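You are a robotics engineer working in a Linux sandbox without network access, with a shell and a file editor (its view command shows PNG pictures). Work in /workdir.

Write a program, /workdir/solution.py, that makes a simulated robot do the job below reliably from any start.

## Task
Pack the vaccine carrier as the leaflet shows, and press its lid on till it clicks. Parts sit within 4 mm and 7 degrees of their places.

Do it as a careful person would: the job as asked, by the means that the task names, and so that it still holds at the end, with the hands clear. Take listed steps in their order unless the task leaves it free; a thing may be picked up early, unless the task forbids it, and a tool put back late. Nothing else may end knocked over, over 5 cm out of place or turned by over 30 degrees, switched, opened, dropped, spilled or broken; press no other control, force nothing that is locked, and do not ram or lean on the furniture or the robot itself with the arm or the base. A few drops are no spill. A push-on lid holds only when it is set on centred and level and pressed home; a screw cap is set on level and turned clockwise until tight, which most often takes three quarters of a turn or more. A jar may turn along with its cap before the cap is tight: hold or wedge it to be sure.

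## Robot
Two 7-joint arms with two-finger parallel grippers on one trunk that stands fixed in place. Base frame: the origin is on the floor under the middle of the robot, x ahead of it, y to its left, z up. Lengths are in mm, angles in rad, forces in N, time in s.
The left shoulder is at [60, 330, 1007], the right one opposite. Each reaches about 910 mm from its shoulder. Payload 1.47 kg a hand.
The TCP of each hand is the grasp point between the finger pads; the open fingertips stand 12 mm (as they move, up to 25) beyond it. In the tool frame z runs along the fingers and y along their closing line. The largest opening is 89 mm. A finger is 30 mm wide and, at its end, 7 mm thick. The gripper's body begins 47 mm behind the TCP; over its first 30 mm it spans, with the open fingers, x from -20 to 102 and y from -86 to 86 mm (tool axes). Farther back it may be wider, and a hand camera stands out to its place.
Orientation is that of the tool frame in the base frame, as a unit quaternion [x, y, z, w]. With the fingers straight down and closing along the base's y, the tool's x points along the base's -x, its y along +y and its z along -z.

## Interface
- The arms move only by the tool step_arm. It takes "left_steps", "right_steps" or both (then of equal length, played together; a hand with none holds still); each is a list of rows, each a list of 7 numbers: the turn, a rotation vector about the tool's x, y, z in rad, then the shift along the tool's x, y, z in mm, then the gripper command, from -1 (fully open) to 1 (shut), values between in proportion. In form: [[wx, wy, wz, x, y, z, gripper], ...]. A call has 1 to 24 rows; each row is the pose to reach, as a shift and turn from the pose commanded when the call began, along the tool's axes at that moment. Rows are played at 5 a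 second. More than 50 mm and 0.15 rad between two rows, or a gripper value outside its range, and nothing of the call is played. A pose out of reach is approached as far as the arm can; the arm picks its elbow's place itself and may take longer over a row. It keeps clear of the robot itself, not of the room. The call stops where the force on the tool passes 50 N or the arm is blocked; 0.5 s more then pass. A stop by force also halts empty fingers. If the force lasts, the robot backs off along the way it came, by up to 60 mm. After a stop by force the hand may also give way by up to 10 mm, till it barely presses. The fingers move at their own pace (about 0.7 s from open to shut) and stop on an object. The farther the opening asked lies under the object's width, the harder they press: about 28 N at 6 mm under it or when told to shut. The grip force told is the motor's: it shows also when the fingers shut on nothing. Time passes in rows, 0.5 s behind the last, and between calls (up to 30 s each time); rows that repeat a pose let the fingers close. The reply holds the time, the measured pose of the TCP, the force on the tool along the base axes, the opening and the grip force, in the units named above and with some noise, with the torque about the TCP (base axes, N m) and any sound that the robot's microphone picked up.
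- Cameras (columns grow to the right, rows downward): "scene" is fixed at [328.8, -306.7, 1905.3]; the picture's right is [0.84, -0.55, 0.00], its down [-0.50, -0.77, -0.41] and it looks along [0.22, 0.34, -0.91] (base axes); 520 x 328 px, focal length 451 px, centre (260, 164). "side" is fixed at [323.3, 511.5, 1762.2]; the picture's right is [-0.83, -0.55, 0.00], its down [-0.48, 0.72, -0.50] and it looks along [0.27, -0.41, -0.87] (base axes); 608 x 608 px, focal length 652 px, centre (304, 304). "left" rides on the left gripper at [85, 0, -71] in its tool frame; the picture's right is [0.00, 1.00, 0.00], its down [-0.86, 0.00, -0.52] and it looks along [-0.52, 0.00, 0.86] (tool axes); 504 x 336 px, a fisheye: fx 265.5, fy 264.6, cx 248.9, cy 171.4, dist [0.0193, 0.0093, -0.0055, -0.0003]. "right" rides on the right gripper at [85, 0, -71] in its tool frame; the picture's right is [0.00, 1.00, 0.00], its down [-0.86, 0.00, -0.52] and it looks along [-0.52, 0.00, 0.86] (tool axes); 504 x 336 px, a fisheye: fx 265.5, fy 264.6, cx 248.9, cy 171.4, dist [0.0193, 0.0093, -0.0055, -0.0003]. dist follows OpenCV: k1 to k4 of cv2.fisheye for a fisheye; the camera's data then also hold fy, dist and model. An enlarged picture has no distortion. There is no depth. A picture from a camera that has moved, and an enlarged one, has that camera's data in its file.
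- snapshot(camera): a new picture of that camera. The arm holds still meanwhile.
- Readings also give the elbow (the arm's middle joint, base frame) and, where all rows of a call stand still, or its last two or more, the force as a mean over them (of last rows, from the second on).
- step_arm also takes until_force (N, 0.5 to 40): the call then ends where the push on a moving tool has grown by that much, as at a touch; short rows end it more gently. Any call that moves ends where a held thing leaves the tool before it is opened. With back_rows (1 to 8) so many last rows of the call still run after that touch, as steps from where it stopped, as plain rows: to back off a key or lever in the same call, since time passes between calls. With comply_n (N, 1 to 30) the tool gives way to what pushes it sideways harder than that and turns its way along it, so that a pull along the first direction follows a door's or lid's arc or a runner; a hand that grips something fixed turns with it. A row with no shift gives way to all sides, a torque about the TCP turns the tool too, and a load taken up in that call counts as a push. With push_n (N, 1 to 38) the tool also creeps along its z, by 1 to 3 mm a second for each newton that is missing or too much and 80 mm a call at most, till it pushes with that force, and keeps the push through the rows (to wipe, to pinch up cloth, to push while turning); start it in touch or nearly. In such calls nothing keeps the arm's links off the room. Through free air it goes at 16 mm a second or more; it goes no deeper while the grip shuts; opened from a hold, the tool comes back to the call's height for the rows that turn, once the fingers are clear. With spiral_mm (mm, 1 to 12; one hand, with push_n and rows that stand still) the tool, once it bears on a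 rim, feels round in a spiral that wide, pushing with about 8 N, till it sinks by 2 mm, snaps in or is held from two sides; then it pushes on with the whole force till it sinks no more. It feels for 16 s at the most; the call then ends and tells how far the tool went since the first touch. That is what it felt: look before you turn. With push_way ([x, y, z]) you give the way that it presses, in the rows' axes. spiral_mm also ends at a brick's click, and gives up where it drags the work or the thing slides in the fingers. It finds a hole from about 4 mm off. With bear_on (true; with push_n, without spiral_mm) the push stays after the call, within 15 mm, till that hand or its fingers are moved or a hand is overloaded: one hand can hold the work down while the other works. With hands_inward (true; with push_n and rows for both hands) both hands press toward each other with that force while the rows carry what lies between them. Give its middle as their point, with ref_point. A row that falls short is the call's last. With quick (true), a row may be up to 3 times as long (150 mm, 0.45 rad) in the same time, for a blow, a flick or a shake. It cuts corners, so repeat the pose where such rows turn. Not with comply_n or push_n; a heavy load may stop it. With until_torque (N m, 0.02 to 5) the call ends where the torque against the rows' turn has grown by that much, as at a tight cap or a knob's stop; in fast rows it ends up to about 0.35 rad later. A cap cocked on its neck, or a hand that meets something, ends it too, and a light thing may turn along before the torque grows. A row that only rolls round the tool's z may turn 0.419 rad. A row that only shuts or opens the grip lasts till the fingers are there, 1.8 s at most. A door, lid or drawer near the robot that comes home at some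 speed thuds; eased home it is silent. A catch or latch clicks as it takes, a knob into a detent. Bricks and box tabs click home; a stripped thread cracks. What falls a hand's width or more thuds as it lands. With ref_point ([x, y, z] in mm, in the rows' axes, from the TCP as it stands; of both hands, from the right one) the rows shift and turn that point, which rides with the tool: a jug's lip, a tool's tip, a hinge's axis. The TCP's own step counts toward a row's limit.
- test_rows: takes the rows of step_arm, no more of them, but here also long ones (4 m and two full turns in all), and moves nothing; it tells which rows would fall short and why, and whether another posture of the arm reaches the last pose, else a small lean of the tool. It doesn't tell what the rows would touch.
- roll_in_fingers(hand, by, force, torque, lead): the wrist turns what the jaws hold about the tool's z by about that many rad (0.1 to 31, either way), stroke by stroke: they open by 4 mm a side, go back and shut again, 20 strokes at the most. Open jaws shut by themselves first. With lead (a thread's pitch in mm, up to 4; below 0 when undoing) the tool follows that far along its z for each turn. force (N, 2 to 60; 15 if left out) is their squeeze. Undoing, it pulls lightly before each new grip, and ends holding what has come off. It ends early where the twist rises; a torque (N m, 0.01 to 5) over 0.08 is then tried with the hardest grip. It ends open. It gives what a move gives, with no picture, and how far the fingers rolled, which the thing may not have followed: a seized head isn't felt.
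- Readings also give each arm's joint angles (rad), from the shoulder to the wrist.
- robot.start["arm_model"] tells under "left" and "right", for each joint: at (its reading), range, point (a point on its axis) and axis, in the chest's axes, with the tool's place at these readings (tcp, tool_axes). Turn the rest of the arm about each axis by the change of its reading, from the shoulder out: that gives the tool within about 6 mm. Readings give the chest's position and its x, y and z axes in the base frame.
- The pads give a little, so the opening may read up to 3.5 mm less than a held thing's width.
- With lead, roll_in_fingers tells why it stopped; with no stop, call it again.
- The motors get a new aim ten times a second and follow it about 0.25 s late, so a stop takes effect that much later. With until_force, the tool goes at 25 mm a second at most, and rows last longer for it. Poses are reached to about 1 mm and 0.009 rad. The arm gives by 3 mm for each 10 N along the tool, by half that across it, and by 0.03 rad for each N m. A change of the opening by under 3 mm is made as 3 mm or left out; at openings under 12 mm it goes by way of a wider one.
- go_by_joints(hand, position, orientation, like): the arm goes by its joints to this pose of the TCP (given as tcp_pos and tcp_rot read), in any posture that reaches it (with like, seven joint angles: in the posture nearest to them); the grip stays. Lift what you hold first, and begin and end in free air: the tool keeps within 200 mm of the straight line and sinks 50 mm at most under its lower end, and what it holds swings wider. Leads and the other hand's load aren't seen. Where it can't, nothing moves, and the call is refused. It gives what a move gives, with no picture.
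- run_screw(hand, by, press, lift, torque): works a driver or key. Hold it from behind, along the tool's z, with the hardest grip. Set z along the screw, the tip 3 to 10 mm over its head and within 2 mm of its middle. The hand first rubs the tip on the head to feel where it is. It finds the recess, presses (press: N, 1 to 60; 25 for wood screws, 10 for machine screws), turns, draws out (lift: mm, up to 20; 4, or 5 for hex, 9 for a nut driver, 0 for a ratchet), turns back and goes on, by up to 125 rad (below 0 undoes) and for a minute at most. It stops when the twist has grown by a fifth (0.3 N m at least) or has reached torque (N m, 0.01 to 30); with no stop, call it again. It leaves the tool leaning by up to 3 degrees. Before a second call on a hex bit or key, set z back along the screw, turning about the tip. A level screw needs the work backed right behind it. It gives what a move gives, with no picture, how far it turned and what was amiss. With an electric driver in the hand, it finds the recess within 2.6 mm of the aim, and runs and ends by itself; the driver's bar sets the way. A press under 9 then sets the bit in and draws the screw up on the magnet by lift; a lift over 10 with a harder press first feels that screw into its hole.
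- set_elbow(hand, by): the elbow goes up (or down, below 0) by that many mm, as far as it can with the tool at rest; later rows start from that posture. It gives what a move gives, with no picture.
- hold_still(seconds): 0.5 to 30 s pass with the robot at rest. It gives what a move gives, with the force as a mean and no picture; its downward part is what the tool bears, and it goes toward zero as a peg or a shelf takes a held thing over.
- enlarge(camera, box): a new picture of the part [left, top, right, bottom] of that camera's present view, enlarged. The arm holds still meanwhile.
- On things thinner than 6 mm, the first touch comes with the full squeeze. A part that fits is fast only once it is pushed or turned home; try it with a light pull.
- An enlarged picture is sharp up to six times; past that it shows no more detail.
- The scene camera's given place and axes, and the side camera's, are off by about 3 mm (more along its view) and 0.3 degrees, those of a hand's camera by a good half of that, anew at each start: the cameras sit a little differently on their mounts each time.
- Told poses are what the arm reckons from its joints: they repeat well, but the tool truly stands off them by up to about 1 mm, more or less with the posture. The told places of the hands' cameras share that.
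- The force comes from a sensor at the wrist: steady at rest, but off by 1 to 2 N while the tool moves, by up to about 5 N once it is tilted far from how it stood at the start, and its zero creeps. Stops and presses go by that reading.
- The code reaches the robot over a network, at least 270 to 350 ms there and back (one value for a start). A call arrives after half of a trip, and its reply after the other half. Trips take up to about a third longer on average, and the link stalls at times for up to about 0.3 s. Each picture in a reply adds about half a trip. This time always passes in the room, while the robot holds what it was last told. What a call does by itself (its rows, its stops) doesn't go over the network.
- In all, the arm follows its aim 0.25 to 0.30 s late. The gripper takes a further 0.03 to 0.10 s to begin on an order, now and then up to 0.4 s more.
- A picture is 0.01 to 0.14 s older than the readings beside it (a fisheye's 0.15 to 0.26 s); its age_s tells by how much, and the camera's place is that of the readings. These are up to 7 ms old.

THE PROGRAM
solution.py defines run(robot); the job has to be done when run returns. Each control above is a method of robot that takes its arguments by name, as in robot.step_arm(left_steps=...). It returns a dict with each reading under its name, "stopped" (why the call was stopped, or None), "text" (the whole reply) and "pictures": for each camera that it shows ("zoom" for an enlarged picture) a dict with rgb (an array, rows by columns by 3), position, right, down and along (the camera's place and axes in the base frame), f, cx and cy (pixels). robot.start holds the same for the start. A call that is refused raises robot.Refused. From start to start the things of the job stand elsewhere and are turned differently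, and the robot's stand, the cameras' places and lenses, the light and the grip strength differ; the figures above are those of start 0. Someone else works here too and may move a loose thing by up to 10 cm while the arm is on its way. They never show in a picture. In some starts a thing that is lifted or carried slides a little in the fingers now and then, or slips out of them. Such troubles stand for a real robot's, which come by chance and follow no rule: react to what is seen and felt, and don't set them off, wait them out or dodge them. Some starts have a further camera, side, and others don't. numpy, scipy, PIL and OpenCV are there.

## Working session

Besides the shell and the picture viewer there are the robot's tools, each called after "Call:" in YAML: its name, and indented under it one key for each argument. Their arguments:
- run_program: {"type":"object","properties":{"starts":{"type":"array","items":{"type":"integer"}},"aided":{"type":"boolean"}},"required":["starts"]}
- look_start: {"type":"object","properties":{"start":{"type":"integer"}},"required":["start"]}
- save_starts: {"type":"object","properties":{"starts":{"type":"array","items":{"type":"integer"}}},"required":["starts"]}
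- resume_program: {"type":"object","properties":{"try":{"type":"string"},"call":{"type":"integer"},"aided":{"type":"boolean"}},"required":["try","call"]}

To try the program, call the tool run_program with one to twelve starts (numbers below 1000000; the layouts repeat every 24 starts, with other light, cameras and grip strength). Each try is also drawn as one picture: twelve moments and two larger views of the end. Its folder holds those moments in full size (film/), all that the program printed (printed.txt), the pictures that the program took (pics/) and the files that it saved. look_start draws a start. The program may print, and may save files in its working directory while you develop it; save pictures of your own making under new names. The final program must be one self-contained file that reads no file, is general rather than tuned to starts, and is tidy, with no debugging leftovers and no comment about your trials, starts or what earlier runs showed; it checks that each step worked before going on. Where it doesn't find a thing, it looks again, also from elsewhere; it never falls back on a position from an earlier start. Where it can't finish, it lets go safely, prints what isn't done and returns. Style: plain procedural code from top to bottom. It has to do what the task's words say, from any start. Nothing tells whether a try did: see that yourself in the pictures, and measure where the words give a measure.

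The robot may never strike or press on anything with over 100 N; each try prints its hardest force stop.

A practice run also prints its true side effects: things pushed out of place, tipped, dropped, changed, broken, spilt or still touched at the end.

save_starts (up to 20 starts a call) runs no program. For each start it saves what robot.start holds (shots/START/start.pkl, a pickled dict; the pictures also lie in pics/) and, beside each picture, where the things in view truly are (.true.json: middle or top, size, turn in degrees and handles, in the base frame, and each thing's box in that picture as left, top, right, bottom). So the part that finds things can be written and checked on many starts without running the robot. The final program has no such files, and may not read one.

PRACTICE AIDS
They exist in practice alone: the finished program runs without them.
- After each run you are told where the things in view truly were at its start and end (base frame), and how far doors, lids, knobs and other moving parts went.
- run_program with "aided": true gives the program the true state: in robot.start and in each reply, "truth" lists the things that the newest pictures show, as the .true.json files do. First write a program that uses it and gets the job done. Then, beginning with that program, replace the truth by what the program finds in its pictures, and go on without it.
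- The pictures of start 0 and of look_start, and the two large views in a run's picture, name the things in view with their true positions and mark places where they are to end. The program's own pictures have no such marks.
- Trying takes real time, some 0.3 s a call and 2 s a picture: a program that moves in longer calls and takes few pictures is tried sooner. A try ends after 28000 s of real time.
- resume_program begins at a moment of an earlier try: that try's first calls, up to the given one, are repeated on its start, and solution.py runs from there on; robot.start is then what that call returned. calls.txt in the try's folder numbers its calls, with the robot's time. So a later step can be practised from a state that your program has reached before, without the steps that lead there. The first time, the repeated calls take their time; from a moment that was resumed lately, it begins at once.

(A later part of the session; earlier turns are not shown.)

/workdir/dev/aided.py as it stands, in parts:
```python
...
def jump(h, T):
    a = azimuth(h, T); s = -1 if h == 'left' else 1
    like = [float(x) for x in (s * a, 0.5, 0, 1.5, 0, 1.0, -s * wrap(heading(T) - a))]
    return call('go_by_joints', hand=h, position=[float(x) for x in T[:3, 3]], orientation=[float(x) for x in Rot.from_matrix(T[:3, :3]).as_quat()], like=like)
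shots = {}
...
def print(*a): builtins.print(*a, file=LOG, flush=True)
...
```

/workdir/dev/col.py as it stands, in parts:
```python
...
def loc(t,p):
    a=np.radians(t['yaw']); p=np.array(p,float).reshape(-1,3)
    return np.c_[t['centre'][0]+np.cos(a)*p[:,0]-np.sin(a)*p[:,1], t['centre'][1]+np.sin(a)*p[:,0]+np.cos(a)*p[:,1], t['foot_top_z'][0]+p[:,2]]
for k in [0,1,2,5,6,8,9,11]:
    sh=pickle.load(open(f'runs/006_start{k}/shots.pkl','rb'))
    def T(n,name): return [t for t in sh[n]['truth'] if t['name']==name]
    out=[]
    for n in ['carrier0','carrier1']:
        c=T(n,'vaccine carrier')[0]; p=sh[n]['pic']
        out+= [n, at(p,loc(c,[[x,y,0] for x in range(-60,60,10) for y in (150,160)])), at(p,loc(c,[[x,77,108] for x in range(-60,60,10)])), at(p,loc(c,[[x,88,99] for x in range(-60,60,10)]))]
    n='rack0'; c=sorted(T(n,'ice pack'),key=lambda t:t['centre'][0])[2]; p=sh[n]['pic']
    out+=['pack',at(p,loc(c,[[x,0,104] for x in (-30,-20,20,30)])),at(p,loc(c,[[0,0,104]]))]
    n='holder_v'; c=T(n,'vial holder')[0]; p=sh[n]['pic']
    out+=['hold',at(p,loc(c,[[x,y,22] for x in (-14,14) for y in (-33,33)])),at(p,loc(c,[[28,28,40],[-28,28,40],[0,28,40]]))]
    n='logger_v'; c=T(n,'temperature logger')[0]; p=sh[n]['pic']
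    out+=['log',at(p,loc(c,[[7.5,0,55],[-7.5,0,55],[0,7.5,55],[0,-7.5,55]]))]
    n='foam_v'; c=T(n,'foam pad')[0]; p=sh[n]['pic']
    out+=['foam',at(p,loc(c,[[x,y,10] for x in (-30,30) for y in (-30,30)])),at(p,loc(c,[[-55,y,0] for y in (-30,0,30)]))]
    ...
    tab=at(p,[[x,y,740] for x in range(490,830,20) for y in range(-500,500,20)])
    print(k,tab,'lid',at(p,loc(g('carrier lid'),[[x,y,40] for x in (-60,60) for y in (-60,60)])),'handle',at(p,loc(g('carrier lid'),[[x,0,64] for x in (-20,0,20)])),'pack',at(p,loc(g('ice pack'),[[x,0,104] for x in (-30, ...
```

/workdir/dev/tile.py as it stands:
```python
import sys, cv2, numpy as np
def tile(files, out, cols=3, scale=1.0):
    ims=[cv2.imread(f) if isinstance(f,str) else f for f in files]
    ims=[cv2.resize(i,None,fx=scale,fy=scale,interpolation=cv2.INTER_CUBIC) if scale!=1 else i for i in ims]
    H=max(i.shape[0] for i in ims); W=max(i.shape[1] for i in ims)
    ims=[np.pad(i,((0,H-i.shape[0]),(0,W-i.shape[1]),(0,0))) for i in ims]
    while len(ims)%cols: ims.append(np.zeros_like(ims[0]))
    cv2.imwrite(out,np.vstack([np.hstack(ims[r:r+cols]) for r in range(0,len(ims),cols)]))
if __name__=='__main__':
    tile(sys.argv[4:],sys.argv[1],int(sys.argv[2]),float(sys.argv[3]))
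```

```bash
cd /workdir
cat > dev/vis.py <<'E'
import cv2
import numpy as np
from scipy.ndimage import gaussian_filter1d
from scipy.spatial.transform import Rotation

rad = np.radians
TABLE = 740.0

# Colour contrast (weights of red, green, blue) that falls on leaving a paint, and its least step.
PAINT = {
    'blue': ((-1, 0, 1), 18),
    'white': ((1, 0, -1), 25),
    'pale': ((-1, 0.7, 0.3), 7),
    'orange': ((1, -0.5, -0.5), 18),
    'purple': ((0, -1, 1), 10),
    'yellow': ((0, 1, -1), 14),
    'dark': ((-0.33, -0.34, -0.33), 14),
}
VIALS = [(x, y) for x in (-28, 0, 28) for y in (-28, 0, 28) if x or y]
ONE = [(0, 0)]
# Solids of each thing: paint, half length, half width, corner radius, bottom, top, edge radius, centres.
SOLIDS = {
    'carrier': [('blue', 95, 95, 10, 0, 100, 4, ONE), ('white', 80.25, 80.25, 0.5, 100, 108, 0.5, ONE)],
    'pack': [('pale', 47, 11, 3, 0, 104, 3, ONE), ('blue', 7, 7, 7, 103.9, 104.2, 0, ONE)],
    'holder': [('orange', 39, 39, 0.5, 0, 22, 0.5, ONE), ('purple', 6.3, 6.3, 6.3, 38, 40, 0, VIALS)],
    'logger': [('yellow', 9.35, 9.35, 9.35, 0, 55, 2, ONE), ('dark', 6, 6, 6, 54.9, 55.1, 0, ONE)],
    'foam': [('dark', 45.5, 45.5, 0.5, 0, 10, 0.5, ONE)],
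    'lid': [('blue', 95, 95, 10, 0, 40, 4, ONE), ('white', 45, 11, 4, 40, 64, 4, ONE)],
}
SYMMETRY = {'carrier': 4, 'pack': 2, 'holder': 4, 'logger': 36, 'foam': 4, 'lid': 2}


def wrap(angle, period=2 * np.pi):
    return (angle + period / 2) % period - period / 2


def frame(position, turn=0.0):
    pose = np.eye(4)
    pose[:3, :3] = Rotation.from_euler('z', turn).as_matrix() if np.isscalar(turn) else turn
    pose[:3, 3] = position
    return pose


def yaw(pose):
    return np.arctan2(pose[1, 0], pose[0, 0])


def camera_axes(picture):
    return np.array([picture['right'], picture['down'], picture['along']])


def project(picture, points):
    x, y, z = np.moveaxis((points - picture['position']) @ camera_axes(picture).T, -1, 0)
    if picture.get('model') == 'fisheye':
        radius = np.hypot(x, y) + 1e-9
        angle = np.arctan2(radius, z)
        scale = angle * np.polyval([*picture['dist'][::-1], 1], angle ** 2) / radius
    else:
        scale = 1 / np.maximum(z, 1)
    return picture['cx'] + picture['f'] * x * scale, picture['cy'] + picture.get('fy', picture['f']) * y * scale


def sample(picture, image, points):
    u, v = project(picture, points)
    return cv2.remap(image, np.float32(u - 0.5), np.float32(v - 0.5), cv2.INTER_LINEAR, borderValue=(np.nan,) * 4)


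def outline(a, b, corner, inset=0.0):
    angles = rad(np.add.outer([0, 90, 180, 270], np.linspace(0, 90, 7))).ravel()
    signs = np.repeat([(1, 1), (-1, 1), (-1, -1), (1, -1)], 7, axis=0)
    return signs * (a - corner, b - corner) + max(corner - inset, 0) * np.c_[np.cos(angles), np.sin(angles)]


def cloud(a, b, corner, bottom, top, edge):
    rings = []
    for angle in rad([0, 22.5, 45, 67.5, 90]):
        ring = outline(a, b, corner, edge * (1 - np.cos(angle)))
        rise = edge * (1 - np.sin(angle))
        rings += [np.c_[ring, np.full(len(ring), z)] for z in (bottom + rise, top - rise)]
    return np.vstack(rings)


def silhouette(picture, points, spacing):
    local = (points - picture['position']) @ camera_axes(picture).T
    hull = points[cv2.convexHull(np.float32(local[:, :2] / np.maximum(local[:, 2:], 1)), returnPoints=False)[:, 0]]
    rays = hull - picture['position']
    rays /= np.linalg.norm(rays, axis=1, keepdims=True)
    normals = np.cross(np.roll(rays, -1, 0), rays)
    arcs = np.linalg.norm(normals, axis=1) + 1e-12
    ends = np.cumsum(arcs)
    marks = np.arange(0.5 * spacing, ends[-1], spacing)
    k = np.searchsorted(ends, marks)
    share = ((ends[k] - marks) / arcs[k])[:, None]
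    return hull[k] * share + np.roll(hull, -1, 0)[k] * (1 - share), normals[k] / arcs[k, None]


def edges(picture, kind, pose, reach):
    """Points on the expected outline, their outward normals and how far out the real edge lies (nan: none)."""
    image = np.float32(picture['rgb'])
    found = []
    for n, (paint, *shape, centres) in enumerate(SOLIDS[kind]):
        weights, least = PAINT[paint]
        body = cloud(*shape)
        parts = [silhouette(picture, (body + (*c, 0)) @ pose[:3, :3].T + pose[:3, 3], 0.008) for c in centres]
        points, normals = (np.vstack(x) for x in zip(*parts))
        if not len(points):
            continue
        pixel = np.linalg.norm(points - picture['position'], axis=1) / picture['f']
        count = int(reach / np.median(pixel)) + 5
        steps = np.arange(-count, count + 1)
        profile = sample(picture, image, points[:, None] + (pixel[:, None] * steps)[..., None] * normals[:, None]) @ weights
        seen = np.isfinite(profile[:, count])
        drop = np.nan_to_num(-5 * gaussian_filter1d(profile, 1.3, order=1, axis=1, truncate=3))
        peak = (drop > least) & (drop >= np.roll(drop, 1, 1)) & (drop > np.roll(drop, -1, 1))
        peak[:, :2] = peak[:, -2:] = False
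        k = np.argmax(peak * np.sqrt(np.abs(drop)) / (1 + (2 * steps / count) ** 2), axis=1)
        rows = np.arange(len(k))
        before, at, after = drop[rows, k - 1], drop[rows, k], drop[rows, (k + 1) % len(steps)]
        offset = (steps[k] + 0.5 * (after - before) / np.maximum(2 * at - before - after, 1e-6)) * pixel
        found.append(np.c_[points, normals, np.where(peak[rows, k], offset, np.nan), pixel, np.full(len(k), n)][seen])
    return np.vstack(found) if found else np.zeros((0, 9))


def fit(picture, kind, guess, spread=(20, 20, 5, 1e-4, 1e-4, 0.2), reaches=(9, 6, 4, 2.5, 1.5, 1.5)):
    """The pose near the guess whose outline matches the picture, and the share of it that does."""
    pose, moved = guess.copy(), np.zeros(6)
    prior = np.diag(1 / np.square(spread))
    for reach in reaches:
        data = edges(picture, kind, pose, reach)
        hits = data[np.isfinite(data[:, 6])]
        if len(hits) < 10:
            return guess, 0.0
        points, normals = (hits[:, :3] - pose[:3, 3]) @ pose[:3, :3], hits[:, 3:6] @ pose[:3, :3]
        middle = np.array([0, 0, SOLIDS[kind][0][5]])
        rates = np.c_[normals, np.cross(points - middle, normals)]
        step = np.zeros(6)
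        for scale in reach * np.array([1, 0.6, 0.4, 0.3, 0.25]):
            weight = 1 / (1 + ((hits[:, 6] - rates @ step) / scale) ** 2) ** 2 / 2
            step = np.linalg.solve((rates.T * weight) @ rates + prior, (rates.T * weight) @ hits[:, 6] - prior @ moved)
        moved += step
        pose = pose @ frame(middle + step[:3], Rotation.from_rotvec(step[3:]).as_matrix()) @ frame(-middle)
    good = np.abs(hits[:, 6] - rates @ step) < 0.4 + 0.8 * hits[:, 7]
    return pose, good.sum() / len(data)
E
cat > dev/ev.py <<'E'
import sys,pickle,time; sys.path.insert(0,'dev')
from vis import *
import vis
np.set_printoptions(linewidth=200,suppress=True,precision=2)
NAMES = dict(carrier='vaccine carrier', pack='ice pack', holder='vial holder', logger='temperature logger', foam='foam pad', lid='carrier lid')
RUNS=[f'runs/006_start{k}' for k in (0,1,2,3,5,6,7,8,9,10,11)]+['runs/005_start4']
def load(r): return pickle.load(open(r+'/shots.pkl','rb'))
def tposes(s,kind): return [frame([*t['centre'][:2], t['foot_top_z'][0]], float(rad(t['yaw']))) for t in s['truth'] if t['name']==NAMES[kind]]
def camtool(s):
    return min(s['tcp'].items(), key=lambda kv: np.linalg.norm(kv[1][:3,3]-s['pic']['position']))
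def draw(pic,kind,pose,reach=1.5,im=None,sc=2):
    if im is None: im=cv2.resize(pic['rgb'][...,::-1],None,fx=sc,fy=sc,interpolation=cv2.INTER_CUBIC)
    d=edges(pic,kind,pose,reach); u,v=project(pic,d[:,:3])
    for a,b,o in zip(u,v,d[:,6]):
        c=(0,0,255) if not np.isfinite(o) else (0,255,0) if abs(o)<0.3 else (0,255,255) if o>0 else (255,0,255)
        cv2.circle(im,(int(a*sc*8),int(b*sc*8)),8,c,-1,cv2.LINE_AA,3)
    return im
E
cat > dev/t1.py <<'E'
from ev import *
from tile import tile
sh=load(RUNS[1]); ims=[]
for name,kind in [('carrier0','carrier'),('pack2_cz','carrier'),('pack0_a','pack'),('holder_a','holder'),('logger_a','logger'),('lid_a','lid')]:
    s=sh[name]; h,T=camtool(s)
    P=min(tposes(s,kind),key=lambda P:np.linalg.norm(P[:2,3]-T[:2,3]))
    t=time.time(); Q,q=fit(s['pic'],kind,P); print(name,kind,Q[:3,3]-P[:3,3],np.degrees(yaw(Q)-yaw(P)).round(2),round(q,2),round(time.time()-t,3))
    ims.append(draw(s['pic'],kind,Q))
tile(ims,'pics/t.png',3,0.65)
E
python dev/t1.py
```

```text
carrier0 carrier [ 0.04  1.43 -3.83] 0.09 0.48 0.026
pack2_cz carrier [-0.24  0.6  -2.58] -0.19 0.61 0.021
pack0_a pack [ 0.32  1.26 -0.83] 0.29 0.9 0.015
holder_a holder [0.05 2.16 3.66] -0.24 0.62 0.019
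logger_a logger [-2.18  2.6   0.43] -0.99 0.78 0.017
lid_a lid [1.29 0.78 3.34] -0.31 0.84 0.025
```

View /workdir/pics/t.png

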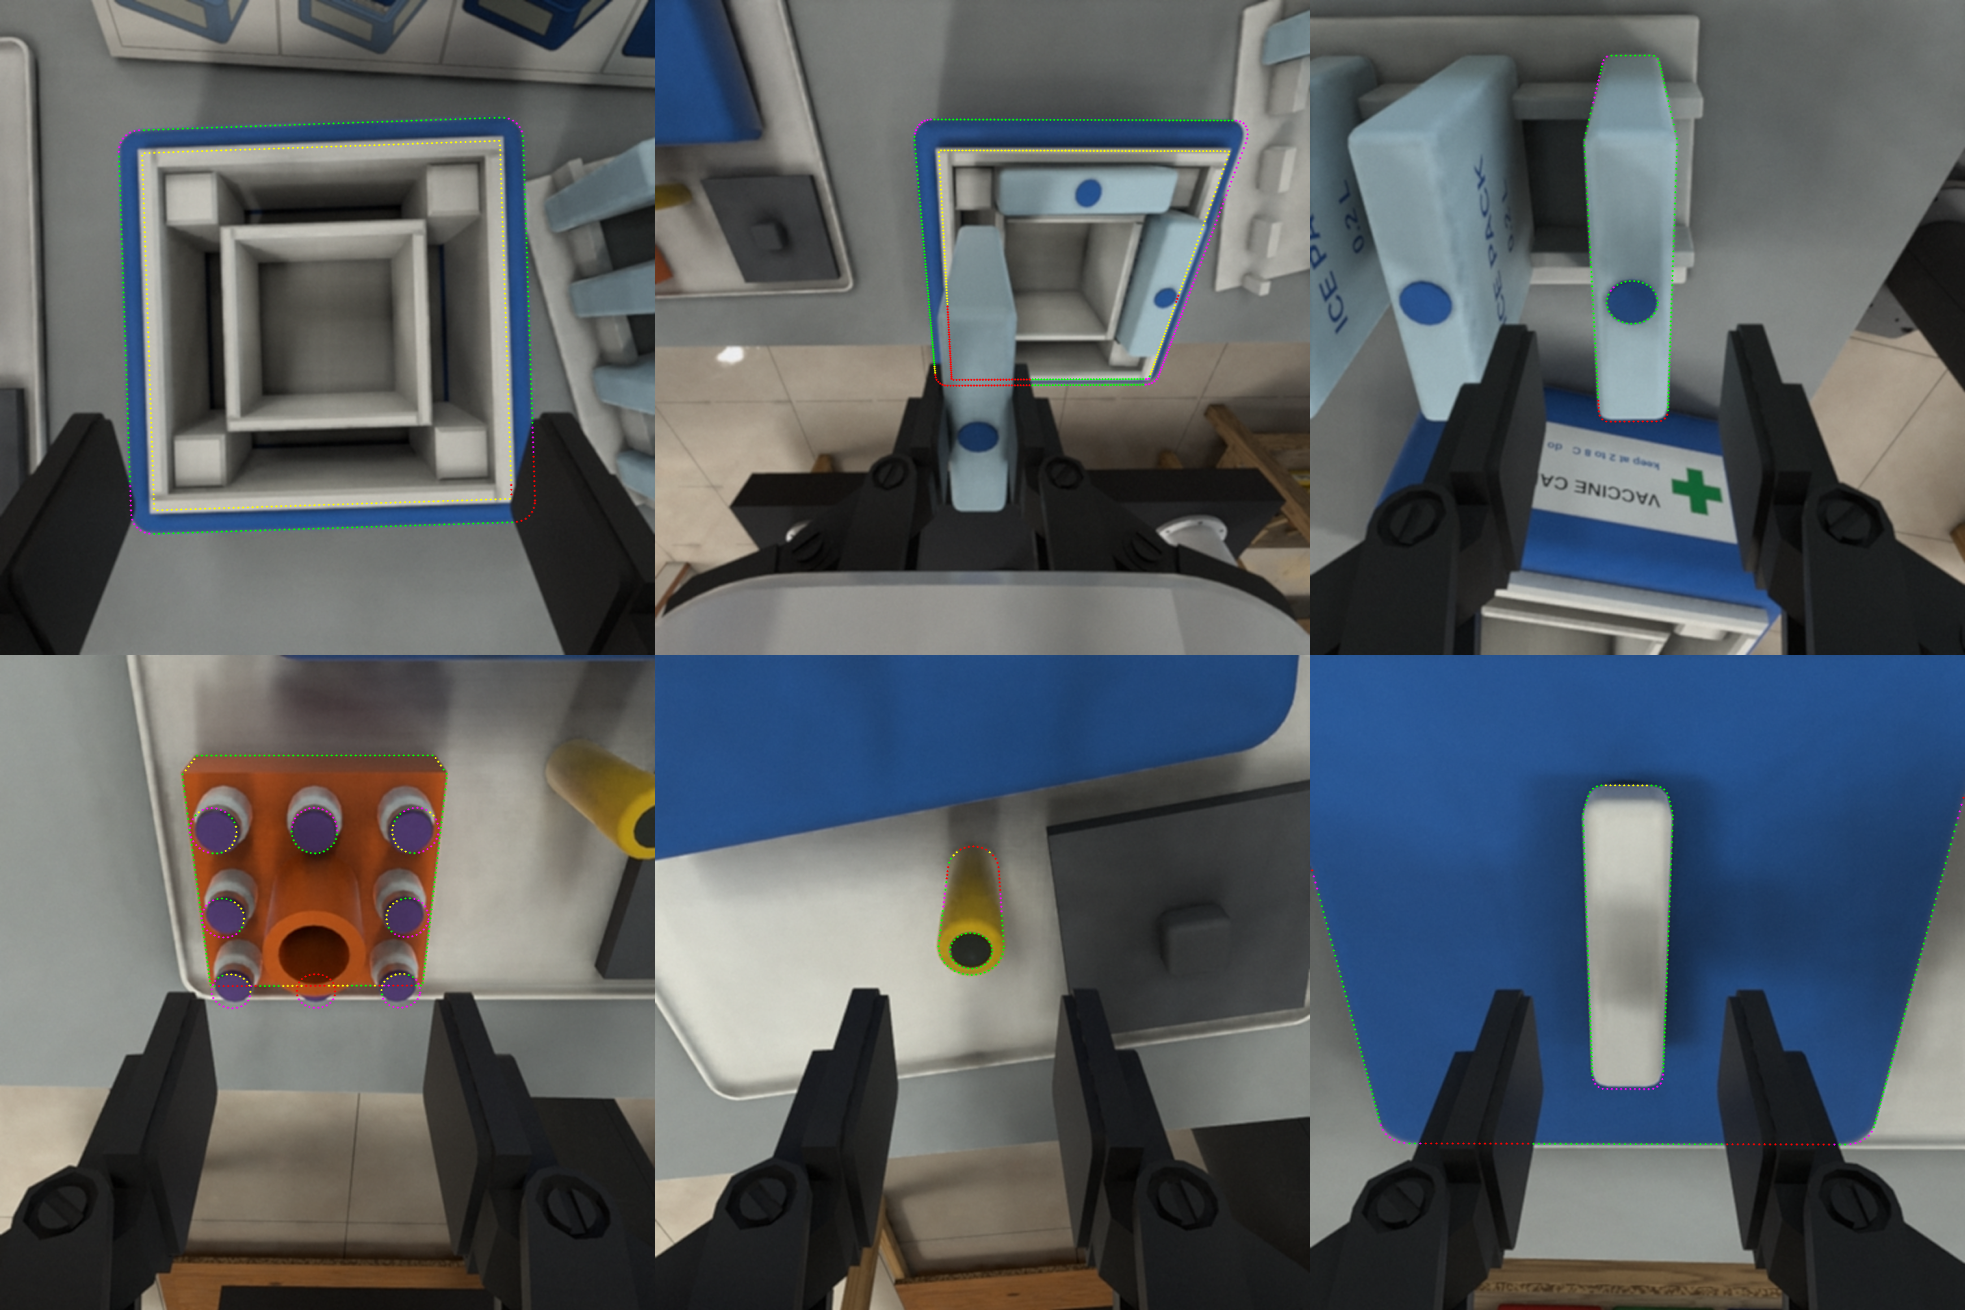

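```bash
cd /workdir && cat > dev/cal.py <<'E'
from ev import *
from scipy.optimize import least_squares
from scipy.sparse import lil_matrix
VIEWS=dict(carrier=['carrier0','carrier1','pack0_cz','pack0_d','pack1_cz','pack1_d'],pack=['pack0_a','pack0_b','pack0_cz','pack1_a','pack1_b','pack1_cz','pack3_a','pack3_b','pack3_cz'],holder=['holder_v','holder_a','holder_b','holder_cz'],logger=['logger_v','logger_a','logger_b','logger_cz'],foam=['foam_v','foam_a','foam_b'],lid=['lid_v','lid_a','lid_b','lid_cz','lid_d'])
def mk(kind,p):
    if kind=='carrier': return [('blue',p[0],p[0],p[1],0,p[2],p[3],ONE),('white',p[4],p[4],0.5,p[5],108,0.0,ONE)]
    if kind=='pack': return [('pale',p[0],p[1],p[2],p[6],p[3],p[2],ONE),('blue',p[4],p[4],p[4],p[5]-0.2,p[5],0,ONE)]
    if kind=='holder': return [('orange',p[0],p[0],0.5,0,p[1],0.0,ONE),('purple',p[2],p[2],p[2],p[3],p[4],0,[(x*p[5]/28,y*p[5]/28) for x,y in VIALS])]
    if kind=='logger': return [('yellow',p[0],p[0],p[0],p[5],p[1],p[2],ONE),('dark',p[3],p[3],p[3],p[4]-.1,p[4],0,ONE)]
    if kind=='foam': return [('dark',p[0],p[0],0.5,0,p[1],0.0,ONE)]
    if kind=='lid': return [('blue',p[0],p[0],p[1],0,p[2],p[3],ONE),('white',p[4],p[5],p[6],p[8],p[7],p[6],ONE)]
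P0=dict(carrier=[95,12,100,6,82,100],pack=[47,11,3,104,7,104.2,0],holder=[39,22,6.3,40,42,28],logger=[9.35,55,2,6,55.1,0],foam=[45.5,10],lid=[95,12,40,5,45,11,4,64,40])
data=[]
for r in RUNS:
    sh=load(r)
    for kind,names in VIEWS.items():
        for n in names:
            if n in sh:
                s=sh[n]; h,T=camtool(s); c=tposes(s,kind)
                if c: data.append(dict(run=r,hand=h,kind=kind,name=n,pic=s['pic'],T=T,P=min(c,key=lambda P:np.linalg.norm(P[:2,3]-T[:2,3]))))
cams=sorted({(d['run'],d['hand']) for d in data}); kinds=list(P0)
off={}; o=0
for k in kinds: off[k]=o; o+=len(P0[k])
nS=o; nC=6*len(cams)
shape=np.concatenate([P0[k] for k in kinds]).astype(float); shape0=shape.copy()
def shp(x,k): return x[off[k]:off[k]+len(P0[k])]
mount=np.zeros(nC)
for it in range(3):
    for k in kinds: SOLIDS[k]=mk(k,shp(shape,k))
    obs=[]
    for d in data:
        held=d['name'].endswith('cz') and d['kind']!='carrier' or d['name'].endswith('_b') or d['kind']=='pack'
        Q,q=fit(d['pic'],d['kind'],d['P'],spread=(20,20,5,.01,.01,.2) if held else (20,20,5,.002,.002,.2))
        e=edges(d['pic'],d['kind'],Q,2.0); e=e[np.isfinite(e[:,6])][::3]
        d['q']=q
        if q>0.25 and np.linalg.norm(Q[:3,3]-d['P'][:3,3])<9: obs.append((d,e[:,:3]+e[:,6:7]*e[:,3:6],e[:,3:6],e[:,8].astype(int),held))
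    def res(x):
        out=[]; clouds={k:[(cloud(*s[1:-1]),np.array([(*c,0) for c in s[-1]],float)) for s in mk(k,shp(x,k))] for k in kinds}
        for i,(d,pts,N,idx,held) in enumerate(obs):
            m=x[nS+6*cams.index((d['run'],d['hand'])):][:6]; dp=x[nS+nC+6*i:][:6]
            R=d['T'][:3,:3]; W=R@Rotation.from_rotvec(m[3:]/300).as_matrix()@R.T; c=np.array(d['pic']['position'])
            p2=(pts-c)@W.T+c+R@m[:3]; n2=N@W.T
            P=d['P']@frame(dp[:3]+[0,0,40],Rotation.from_rotvec(dp[3:]/100).as_matrix())@frame([0,0,-40])
            pl=(p2-P[:3,3])@P[:3,:3]; nl=n2@P[:3,:3]; r=np.zeros(len(pl))
            for j,(cl,ce) in enumerate(clouds[d['kind']]):
                s=idx==j
                if s.any():
                    cc=ce[np.argmin(np.linalg.norm(pl[s,None,:2]-ce[None,:,:2],axis=2),1)]
                    r[s]=((pl[s]-cc)*nl[s]).sum(1)-(nl[s]@cl.T).max(1)
            r=r/0.15; r=r/np.sqrt(1+(r/2)**2)*0.5
            t=0.8 if held else 0.15
            out+=[r,dp/[.55,.55,.55,t,t,20 if d['kind']=='logger' else .55]]
        out.append((x[nS:nS+nC].reshape(-1,6)/[1.3,1.3,1.3,.7,.7,.7]).ravel()); out.append((x[:nS]-shape0)/3)
        return np.concatenate(out)
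    x=np.r_[shape,mount,np.zeros(6*len(obs))]; n=len(res(x)); J=lil_matrix((n,len(x)),dtype=int); a=0
    for i,(d,pts,*_) in enumerate(obs):
        b=a+len(pts)+6; k=d['kind']; c=nS+6*cams.index((d['run'],d['hand']))
        J[a:b,off[k]:off[k]+len(P0[k])]=1; J[a:b,c:c+6]=1; J[a:b,nS+nC+6*i:nS+nC+6*i+6]=1; a=b
    for j in range(nC): J[a+j,nS+j]=1
    for j in range(nS): J[a+nC+j,j]=1
    sol=least_squares(res,x,jac_sparsity=J,max_nfev=12,diff_step=None,x_scale='jac',tr_options=dict(atol=1e-9,btol=1e-9,maxiter=2000))
    shape=sol.x[:nS]; mount=sol.x[nS:nS+nC]
    print('iter',it,len(obs),len(data),sol.cost)
    for k in kinds: print(' ',k,shp(shape,k),'q',np.percentile([d['q'] for d in data if d['kind']==k],[0,25,50]))
print(np.c_[mount.reshape(-1,6)[:,:3],np.degrees(mount.reshape(-1,6)[:,3:]/300)])
dp=sol.x[nS+nC:].reshape(-1,6)
for k in kinds:
    s=np.array([o[0]['kind']==k for o in obs]); print(k,dp[s].mean(0),dp[s].std(0))
pickle.dump(dict(zip(cams,mount.reshape(-1,6))),open('dev/mounts.pkl','wb'))
E
time python dev/cal.py
```

```text
iter 0 311 316 4002.827116635876
  carrier [ 93.93  11.81 105.8   12.23  80.72  98.29] q [0.68 0.76 0.87]
  pack [ 46.62  10.85   4.15 105.24   6.87 105.8    0.79] q [0.36 0.64 0.75]
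  holder [39.12 20.79  5.97 36.61 37.76 27.2 ] q [0.36 0.41 0.49]
  logger [ 9.13 54.98  2.42  5.75 54.42 -0.69] q [0.5  0.67 0.78]
  foam [45.43  9.87] q [0.43 0.47 0.61]
  lid [94.6  12.48 40.97  5.81 45.33 11.19  5.67 63.76 40.57] q [0.44 0.72 0.83]
iter 1 314 316 3755.8973953919362
  carrier [ 93.86  11.69 105.44  11.81  80.65  98.59] q [0.73 0.83 0.88]
  pack [ 46.64  10.84   4.08 105.05   6.87 105.74   0.8 ] q [0.39 0.67 0.76]
  holder [39.24 20.53  6.05 36.47 37.58 27.24] q [0.61 0.64 0.76]
  logger [ 9.11 55.04  2.53  5.77 54.36 -1.02] q [0.57 0.69 0.78]
  foam [45.65  8.89] q [0.43 0.47 0.62]
  lid [94.71 12.52 41.57  6.73 45.37 11.21  5.65 63.87 40.35] q [0.46 0.75 0.87]
iter 2 314 316 3851.9656665161347
  carrier [ 93.87  11.73 105.45  11.82  80.65  99.16] q [0.73 0.83 0.88]
  pack [ 46.62  10.84   4.07 105.13   6.87 105.82   0.85] q [0.39 0.66 0.76]
  holder [39.21 20.64  6.05 36.53 37.63 27.23] q [0.61 0.64 0.76]
  logger [ 9.1  55.01  2.5   5.77 54.33 -0.97] q [0.53 0.71 0.78]
  foam [45.63  8.96] q [0.42 0.46 0.61]
  lid [94.72 12.55 41.74  6.98 45.39 11.22  5.68 63.88 40.34] q [0.46 0.75 0.87]
[[ 2.38  0.07  0.36 -0.   -0.09  0.  ]
 [-0.9  -1.29  2.44  0.   -0.06  0.04]
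 [ 1.83  2.72 -0.1  -0.03 -0.11 -0.11]
 [-0.43  0.99 -0.66  0.13 -0.18 -0.23]
 [-0.03  1.61  4.18  0.05 -0.06 -0.11]
 [-0.59  0.65 -0.99 -0.    0.14  0.01]
 [ 0.38 -0.06 -2.43  0.01 -0.04 -0.15]
 [-1.23  0.97  3.34 -0.07 -0.12  0.12]
 [ 3.2   0.36  0.    0.16 -0.25  0.06]
 [-2.89  0.37  1.88  0.33 -0.23 -0.12]
 [ 1.69  1.05 -0.88 -0.03 -0.02 -0.09]
 [ 0.01 -0.96  1.02  0.03 -0.03  0.01]
 [-0.57  1.76  5.02 -0.17  0.01 -0.15]
 [ 0.61 -1.86 -0.73  0.05 -0.12 -0.05]
 [-0.63 -0.41  4.5   0.22 -0.12  0.11]
 [ 3.34  2.19 -4.43  0.15 -0.07 -0.08]
 [-2.38  0.68 -0.56 -0.06  0.13 -0.1 ]
 [-0.68  0.92 -0.21 -0.07  0.08 -0.01]
 [ 2.8  -0.09 -4.62  0.05 -0.14  0.06]
 [ 2.51  1.1  -4.04 -0.04 -0.14  0.09]
 [ 2.08  1.6  -3.34  0.12 -0.1  -0.01]
 [ 0.98  0.16 -0.75  0.12  0.28 -0.06]]
carrier [ 0.06  0.16 -0.17 -0.01  0.02 -0.02] [0.57 0.61 0.37 0.06 0.06 0.33]
pack [ 0.05 -0.14  0.   -0.03  0.02  0.05] [0.37 0.34 0.26 0.46 0.31 0.34]
holder [-0.07 -0.26  0.18  0.01 -0.02 -0.02] [0.38 0.41 0.36 0.24 0.21 0.23]
logger [-0.01  0.04 -0.   -0.05 -0.03 -1.31] [0.28 0.37 0.14 0.24 0.18 7.75]
foam [ 0.06  0.13  0.01 -0.03 -0.02 -0.  ] [0.25 0.24 0.13 0.11 0.13 0.15]
lid [ 0.14  0.02 -0.01 -0.04 -0.14 -0.02] [0.6  0.47 0.47 0.15 0.27 0.28]
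real	1m27.324s
user	1m42.281s
sys	0m0.826s
```

```bash
cd /workdir
python - <<'E'
import sys; sys.path.insert(0,'dev')
from ev import *
ims=[]
for r in RUNS[1:3]:
    s=load(r)['carrier0']; im=s['pic']['rgb'][300:,:,::-1].astype(float)/255
    ims.append(cv2.resize((np.clip(im*2.5,0,1)**0.8*255).astype(np.uint8),None,fx=3,fy=3,interpolation=cv2.INTER_CUBIC))
    print({k:v for k,v in s['pic'].items() if k!='rgb'}, s['width'])
cv2.imwrite('pics/t.png',np.vstack(ims))
E
```

```text
{'position': array([ 689.8,   -6.3, 1071.6]), 'right': array([ 0., -1., -0.]), 'down': array([-1., -0.,  0.]), 'along': array([-0.,  0., -1.]), 'f': 390.7, 'cx': 249.4, 'cy': 254.9, 'age_s': 0.172} {'left': 88.7, 'right': 88.7}
{'position': array([ 669.7,  -20.2, 1068.4]), 'right': array([ 0.01, -1.  ,  0.01]), 'down': array([-1.  , -0.01,  0.01]), 'along': array([-0.  , -0.01, -1.  ]), 'f': 390.7, 'cx': 249.4, 'cy': 254.9, 'age_s': 0.209} {'left': 88.9, 'right': 88.9}
```

View /workdir/pics/t.png

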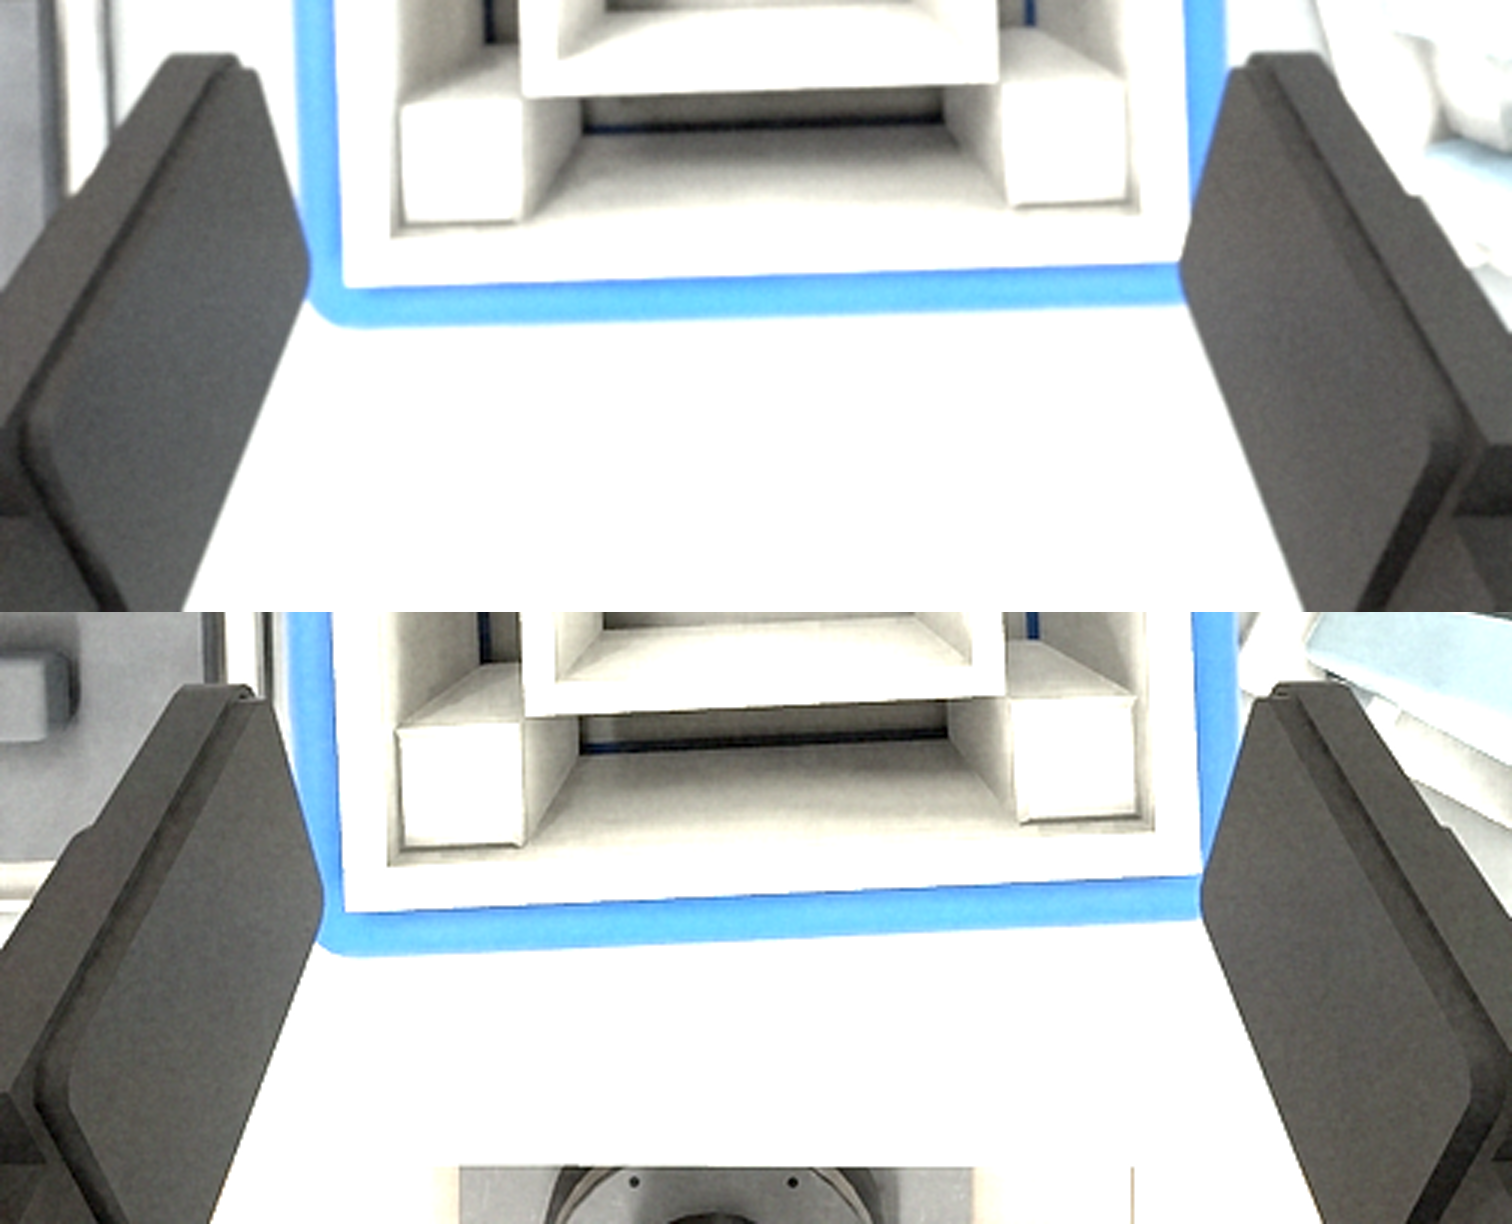

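```bash
cd /workdir && python - <<'E'
import re
s=open('dev/vis.py').read()
a=s.index("VIALS ="); b=s.index("SYMMETRY")
s=s[:a]+'''VIALS = [(x, y) for x in (-27.2, 0, 27.2) for y in (-27.2, 0, 27.2) if x or y]
ONE = [(0, 0)]
# Solids of each thing: paint, half length, half width, corner radius, bottom, top, edge radius, centres.
SOLIDS = {
    'carrier': [('blue', 93.9, 93.9, 11.7, 0, 105.4, 11.7, ONE), ('white', 80.65, 80.65, 0.5, 99, 108, 0, ONE)],
    'pack': [('pale', 46.6, 10.85, 4.1, 0.8, 105.1, 4.1, ONE), ('blue', 6.87, 6.87, 6.87, 105.6, 105.8, 0, ONE)],
    'holder': [('orange', 39.2, 39.2, 0.5, 0, 20.6, 0, ONE), ('purple', 6.05, 6.05, 6.05, 36.5, 37.6, 0, VIALS)],
    'logger': [('yellow', 9.1, 9.1, 9.1, 0, 55, 2.5, ONE), ('dark', 5.8, 5.8, 5.8, 54.3, 54.4, 0, ONE)],
    'foam': [('dark', 45.6, 45.6, 0.5, 0, 9, 0, ONE)],
    'lid': [('blue', 94.7, 94.7, 12.5, 0, 41.7, 7, ONE), ('white', 45.4, 11.2, 5.7, 40.3, 63.9, 5.7, ONE)],
}
'''+s[b:]
open('dev/vis.py','w').write(s)
E
cat > dev/cal2.py <<'E'
from ev import *
from scipy.optimize import least_squares
from tile import tile
M=pickle.load(open('dev/mounts.pkl','rb'))
D=[]
for r in RUNS:
    sh=load(r)
    for n in ('carrier0','holder_v'):
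        if n in sh:
            s=sh[n]; h,T=camtool(s)
            if s['width'][h]>88: D.append((r,h,s['pic'],T,M[(r,h)],s['width'][h]))
def mk(p): return [('dark',p[0],p[1],0,-24,p[2],0,[(p[4],p[3]),(p[4],-p[3])])]
def eff(m):
    # offset of the camera that explains things seen at the fingers
    return m[:3]+np.cross(m[3:]/300,np.array([-85,0,71+5]))
p=np.array([14.5,3.5,12,47.9,0])
for it in range(4):
    SOLIDS['fingers']=mk(p); obs=[]; err=[]
    for r,h,pic,T,m,w in D:
        Q,q=fit(pic,'fingers',T,spread=(5,5,5,1e-4,1e-4,1e-4),reaches=(6,4,2.5,1.5,1,1))
        d=-(np.linalg.inv(T)@Q)[:3,3]; err.append([*(d-eff(m)),q,w])
        e=edges(pic,'fingers',Q,1.2); e=e[np.isfinite(e[:,6])]
        pl=(e[:,:3]+e[:,6:7]*e[:,3:6]-T[:3,3])@T[:3,:3]+eff(m); obs.append((pl,e[:,3:6]@T[:3,:3]))
    err=np.array(err); print(p,err.mean(0),err.std(0))
    def res(x):
        s=mk(x)[0]; cl=cloud(*s[1:-1]); out=[]
        for i,(pl,nl) in enumerate(obs):
            cc=np.where(pl[:,1:2]>0,(*s[-1][0],0),(*s[-1][1],0)); r=((pl+x[5+3*i:8+3*i]-cc)*nl).sum(1)-(nl@cl.T).max(1)
            r=r/0.15; out+=[r/np.sqrt(1+(r/2)**2)*.5,x[5+3*i:8+3*i]/0.5]
        return np.concatenate(out)
    p=least_squares(res,np.r_[p,np.zeros(3*len(obs))]).x[:5]
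print(err)
ims=[]
for r,h,pic,T,m,w in D[:4]:
    Q,q=fit(pic,'fingers',T,spread=(5,5,5,1e-4,1e-4,1e-4),reaches=(6,4,2.5,1.5,1,1)); ims.append(draw(pic,'fingers',Q)[560:])
tile(ims,'pics/t.png',2,0.8)
E
python dev/cal2.py
```

```text
[14.5  3.5 12.  47.9  0. ] [-0.21  0.15  0.85  0.62 88.82] [1.36 0.72 1.12 0.08 0.09]
[14.34  3.76  8.72 47.05  2.18] [-0.05  0.28 -0.02  0.71 88.82] [0.62 0.69 0.61 0.07 0.09]
[13.86  3.63  6.08 45.48  4.94] [-0.05  0.26 -0.02  0.72 88.82] [0.64 0.68 0.61 0.04 0.09]
[13.85  3.64  6.07 45.49  4.94] [-0.04  0.26 -0.03  0.72 88.82] [0.64 0.68 0.61 0.04 0.09]
[[-0.42 -0.47 -0.39  0.75 88.8 ]
 [ 0.98  0.96  0.67  0.76 88.7 ]
 [ 0.12 -0.93 -1.    0.77 88.7 ]
 [ 0.47  0.44  0.45  0.77 88.9 ]
 [ 0.31 -0.29 -0.81  0.67 88.9 ]
 [ 0.35  0.86  0.31  0.79 89.  ]
 [-0.69 -0.04  0.37  0.72 88.8 ]
 [-1.25  1.31 -0.4   0.67 89.  ]
 [ 0.65 -0.11  0.54  0.73 88.8 ]
 [-0.97  1.1  -0.04  0.69 88.7 ]
 [ 0.73  0.57  1.36  0.7  88.8 ]
 [-0.44  0.41 -0.39  0.68 88.8 ]
 [-0.59 -0.15 -0.14  0.75 88.8 ]
 [ 0.55  1.08  0.27  0.76 88.8 ]
 [ 0.   -0.88 -0.62  0.64 88.8 ]
 [-0.42  0.36 -0.61  0.75 88.9 ]]
```

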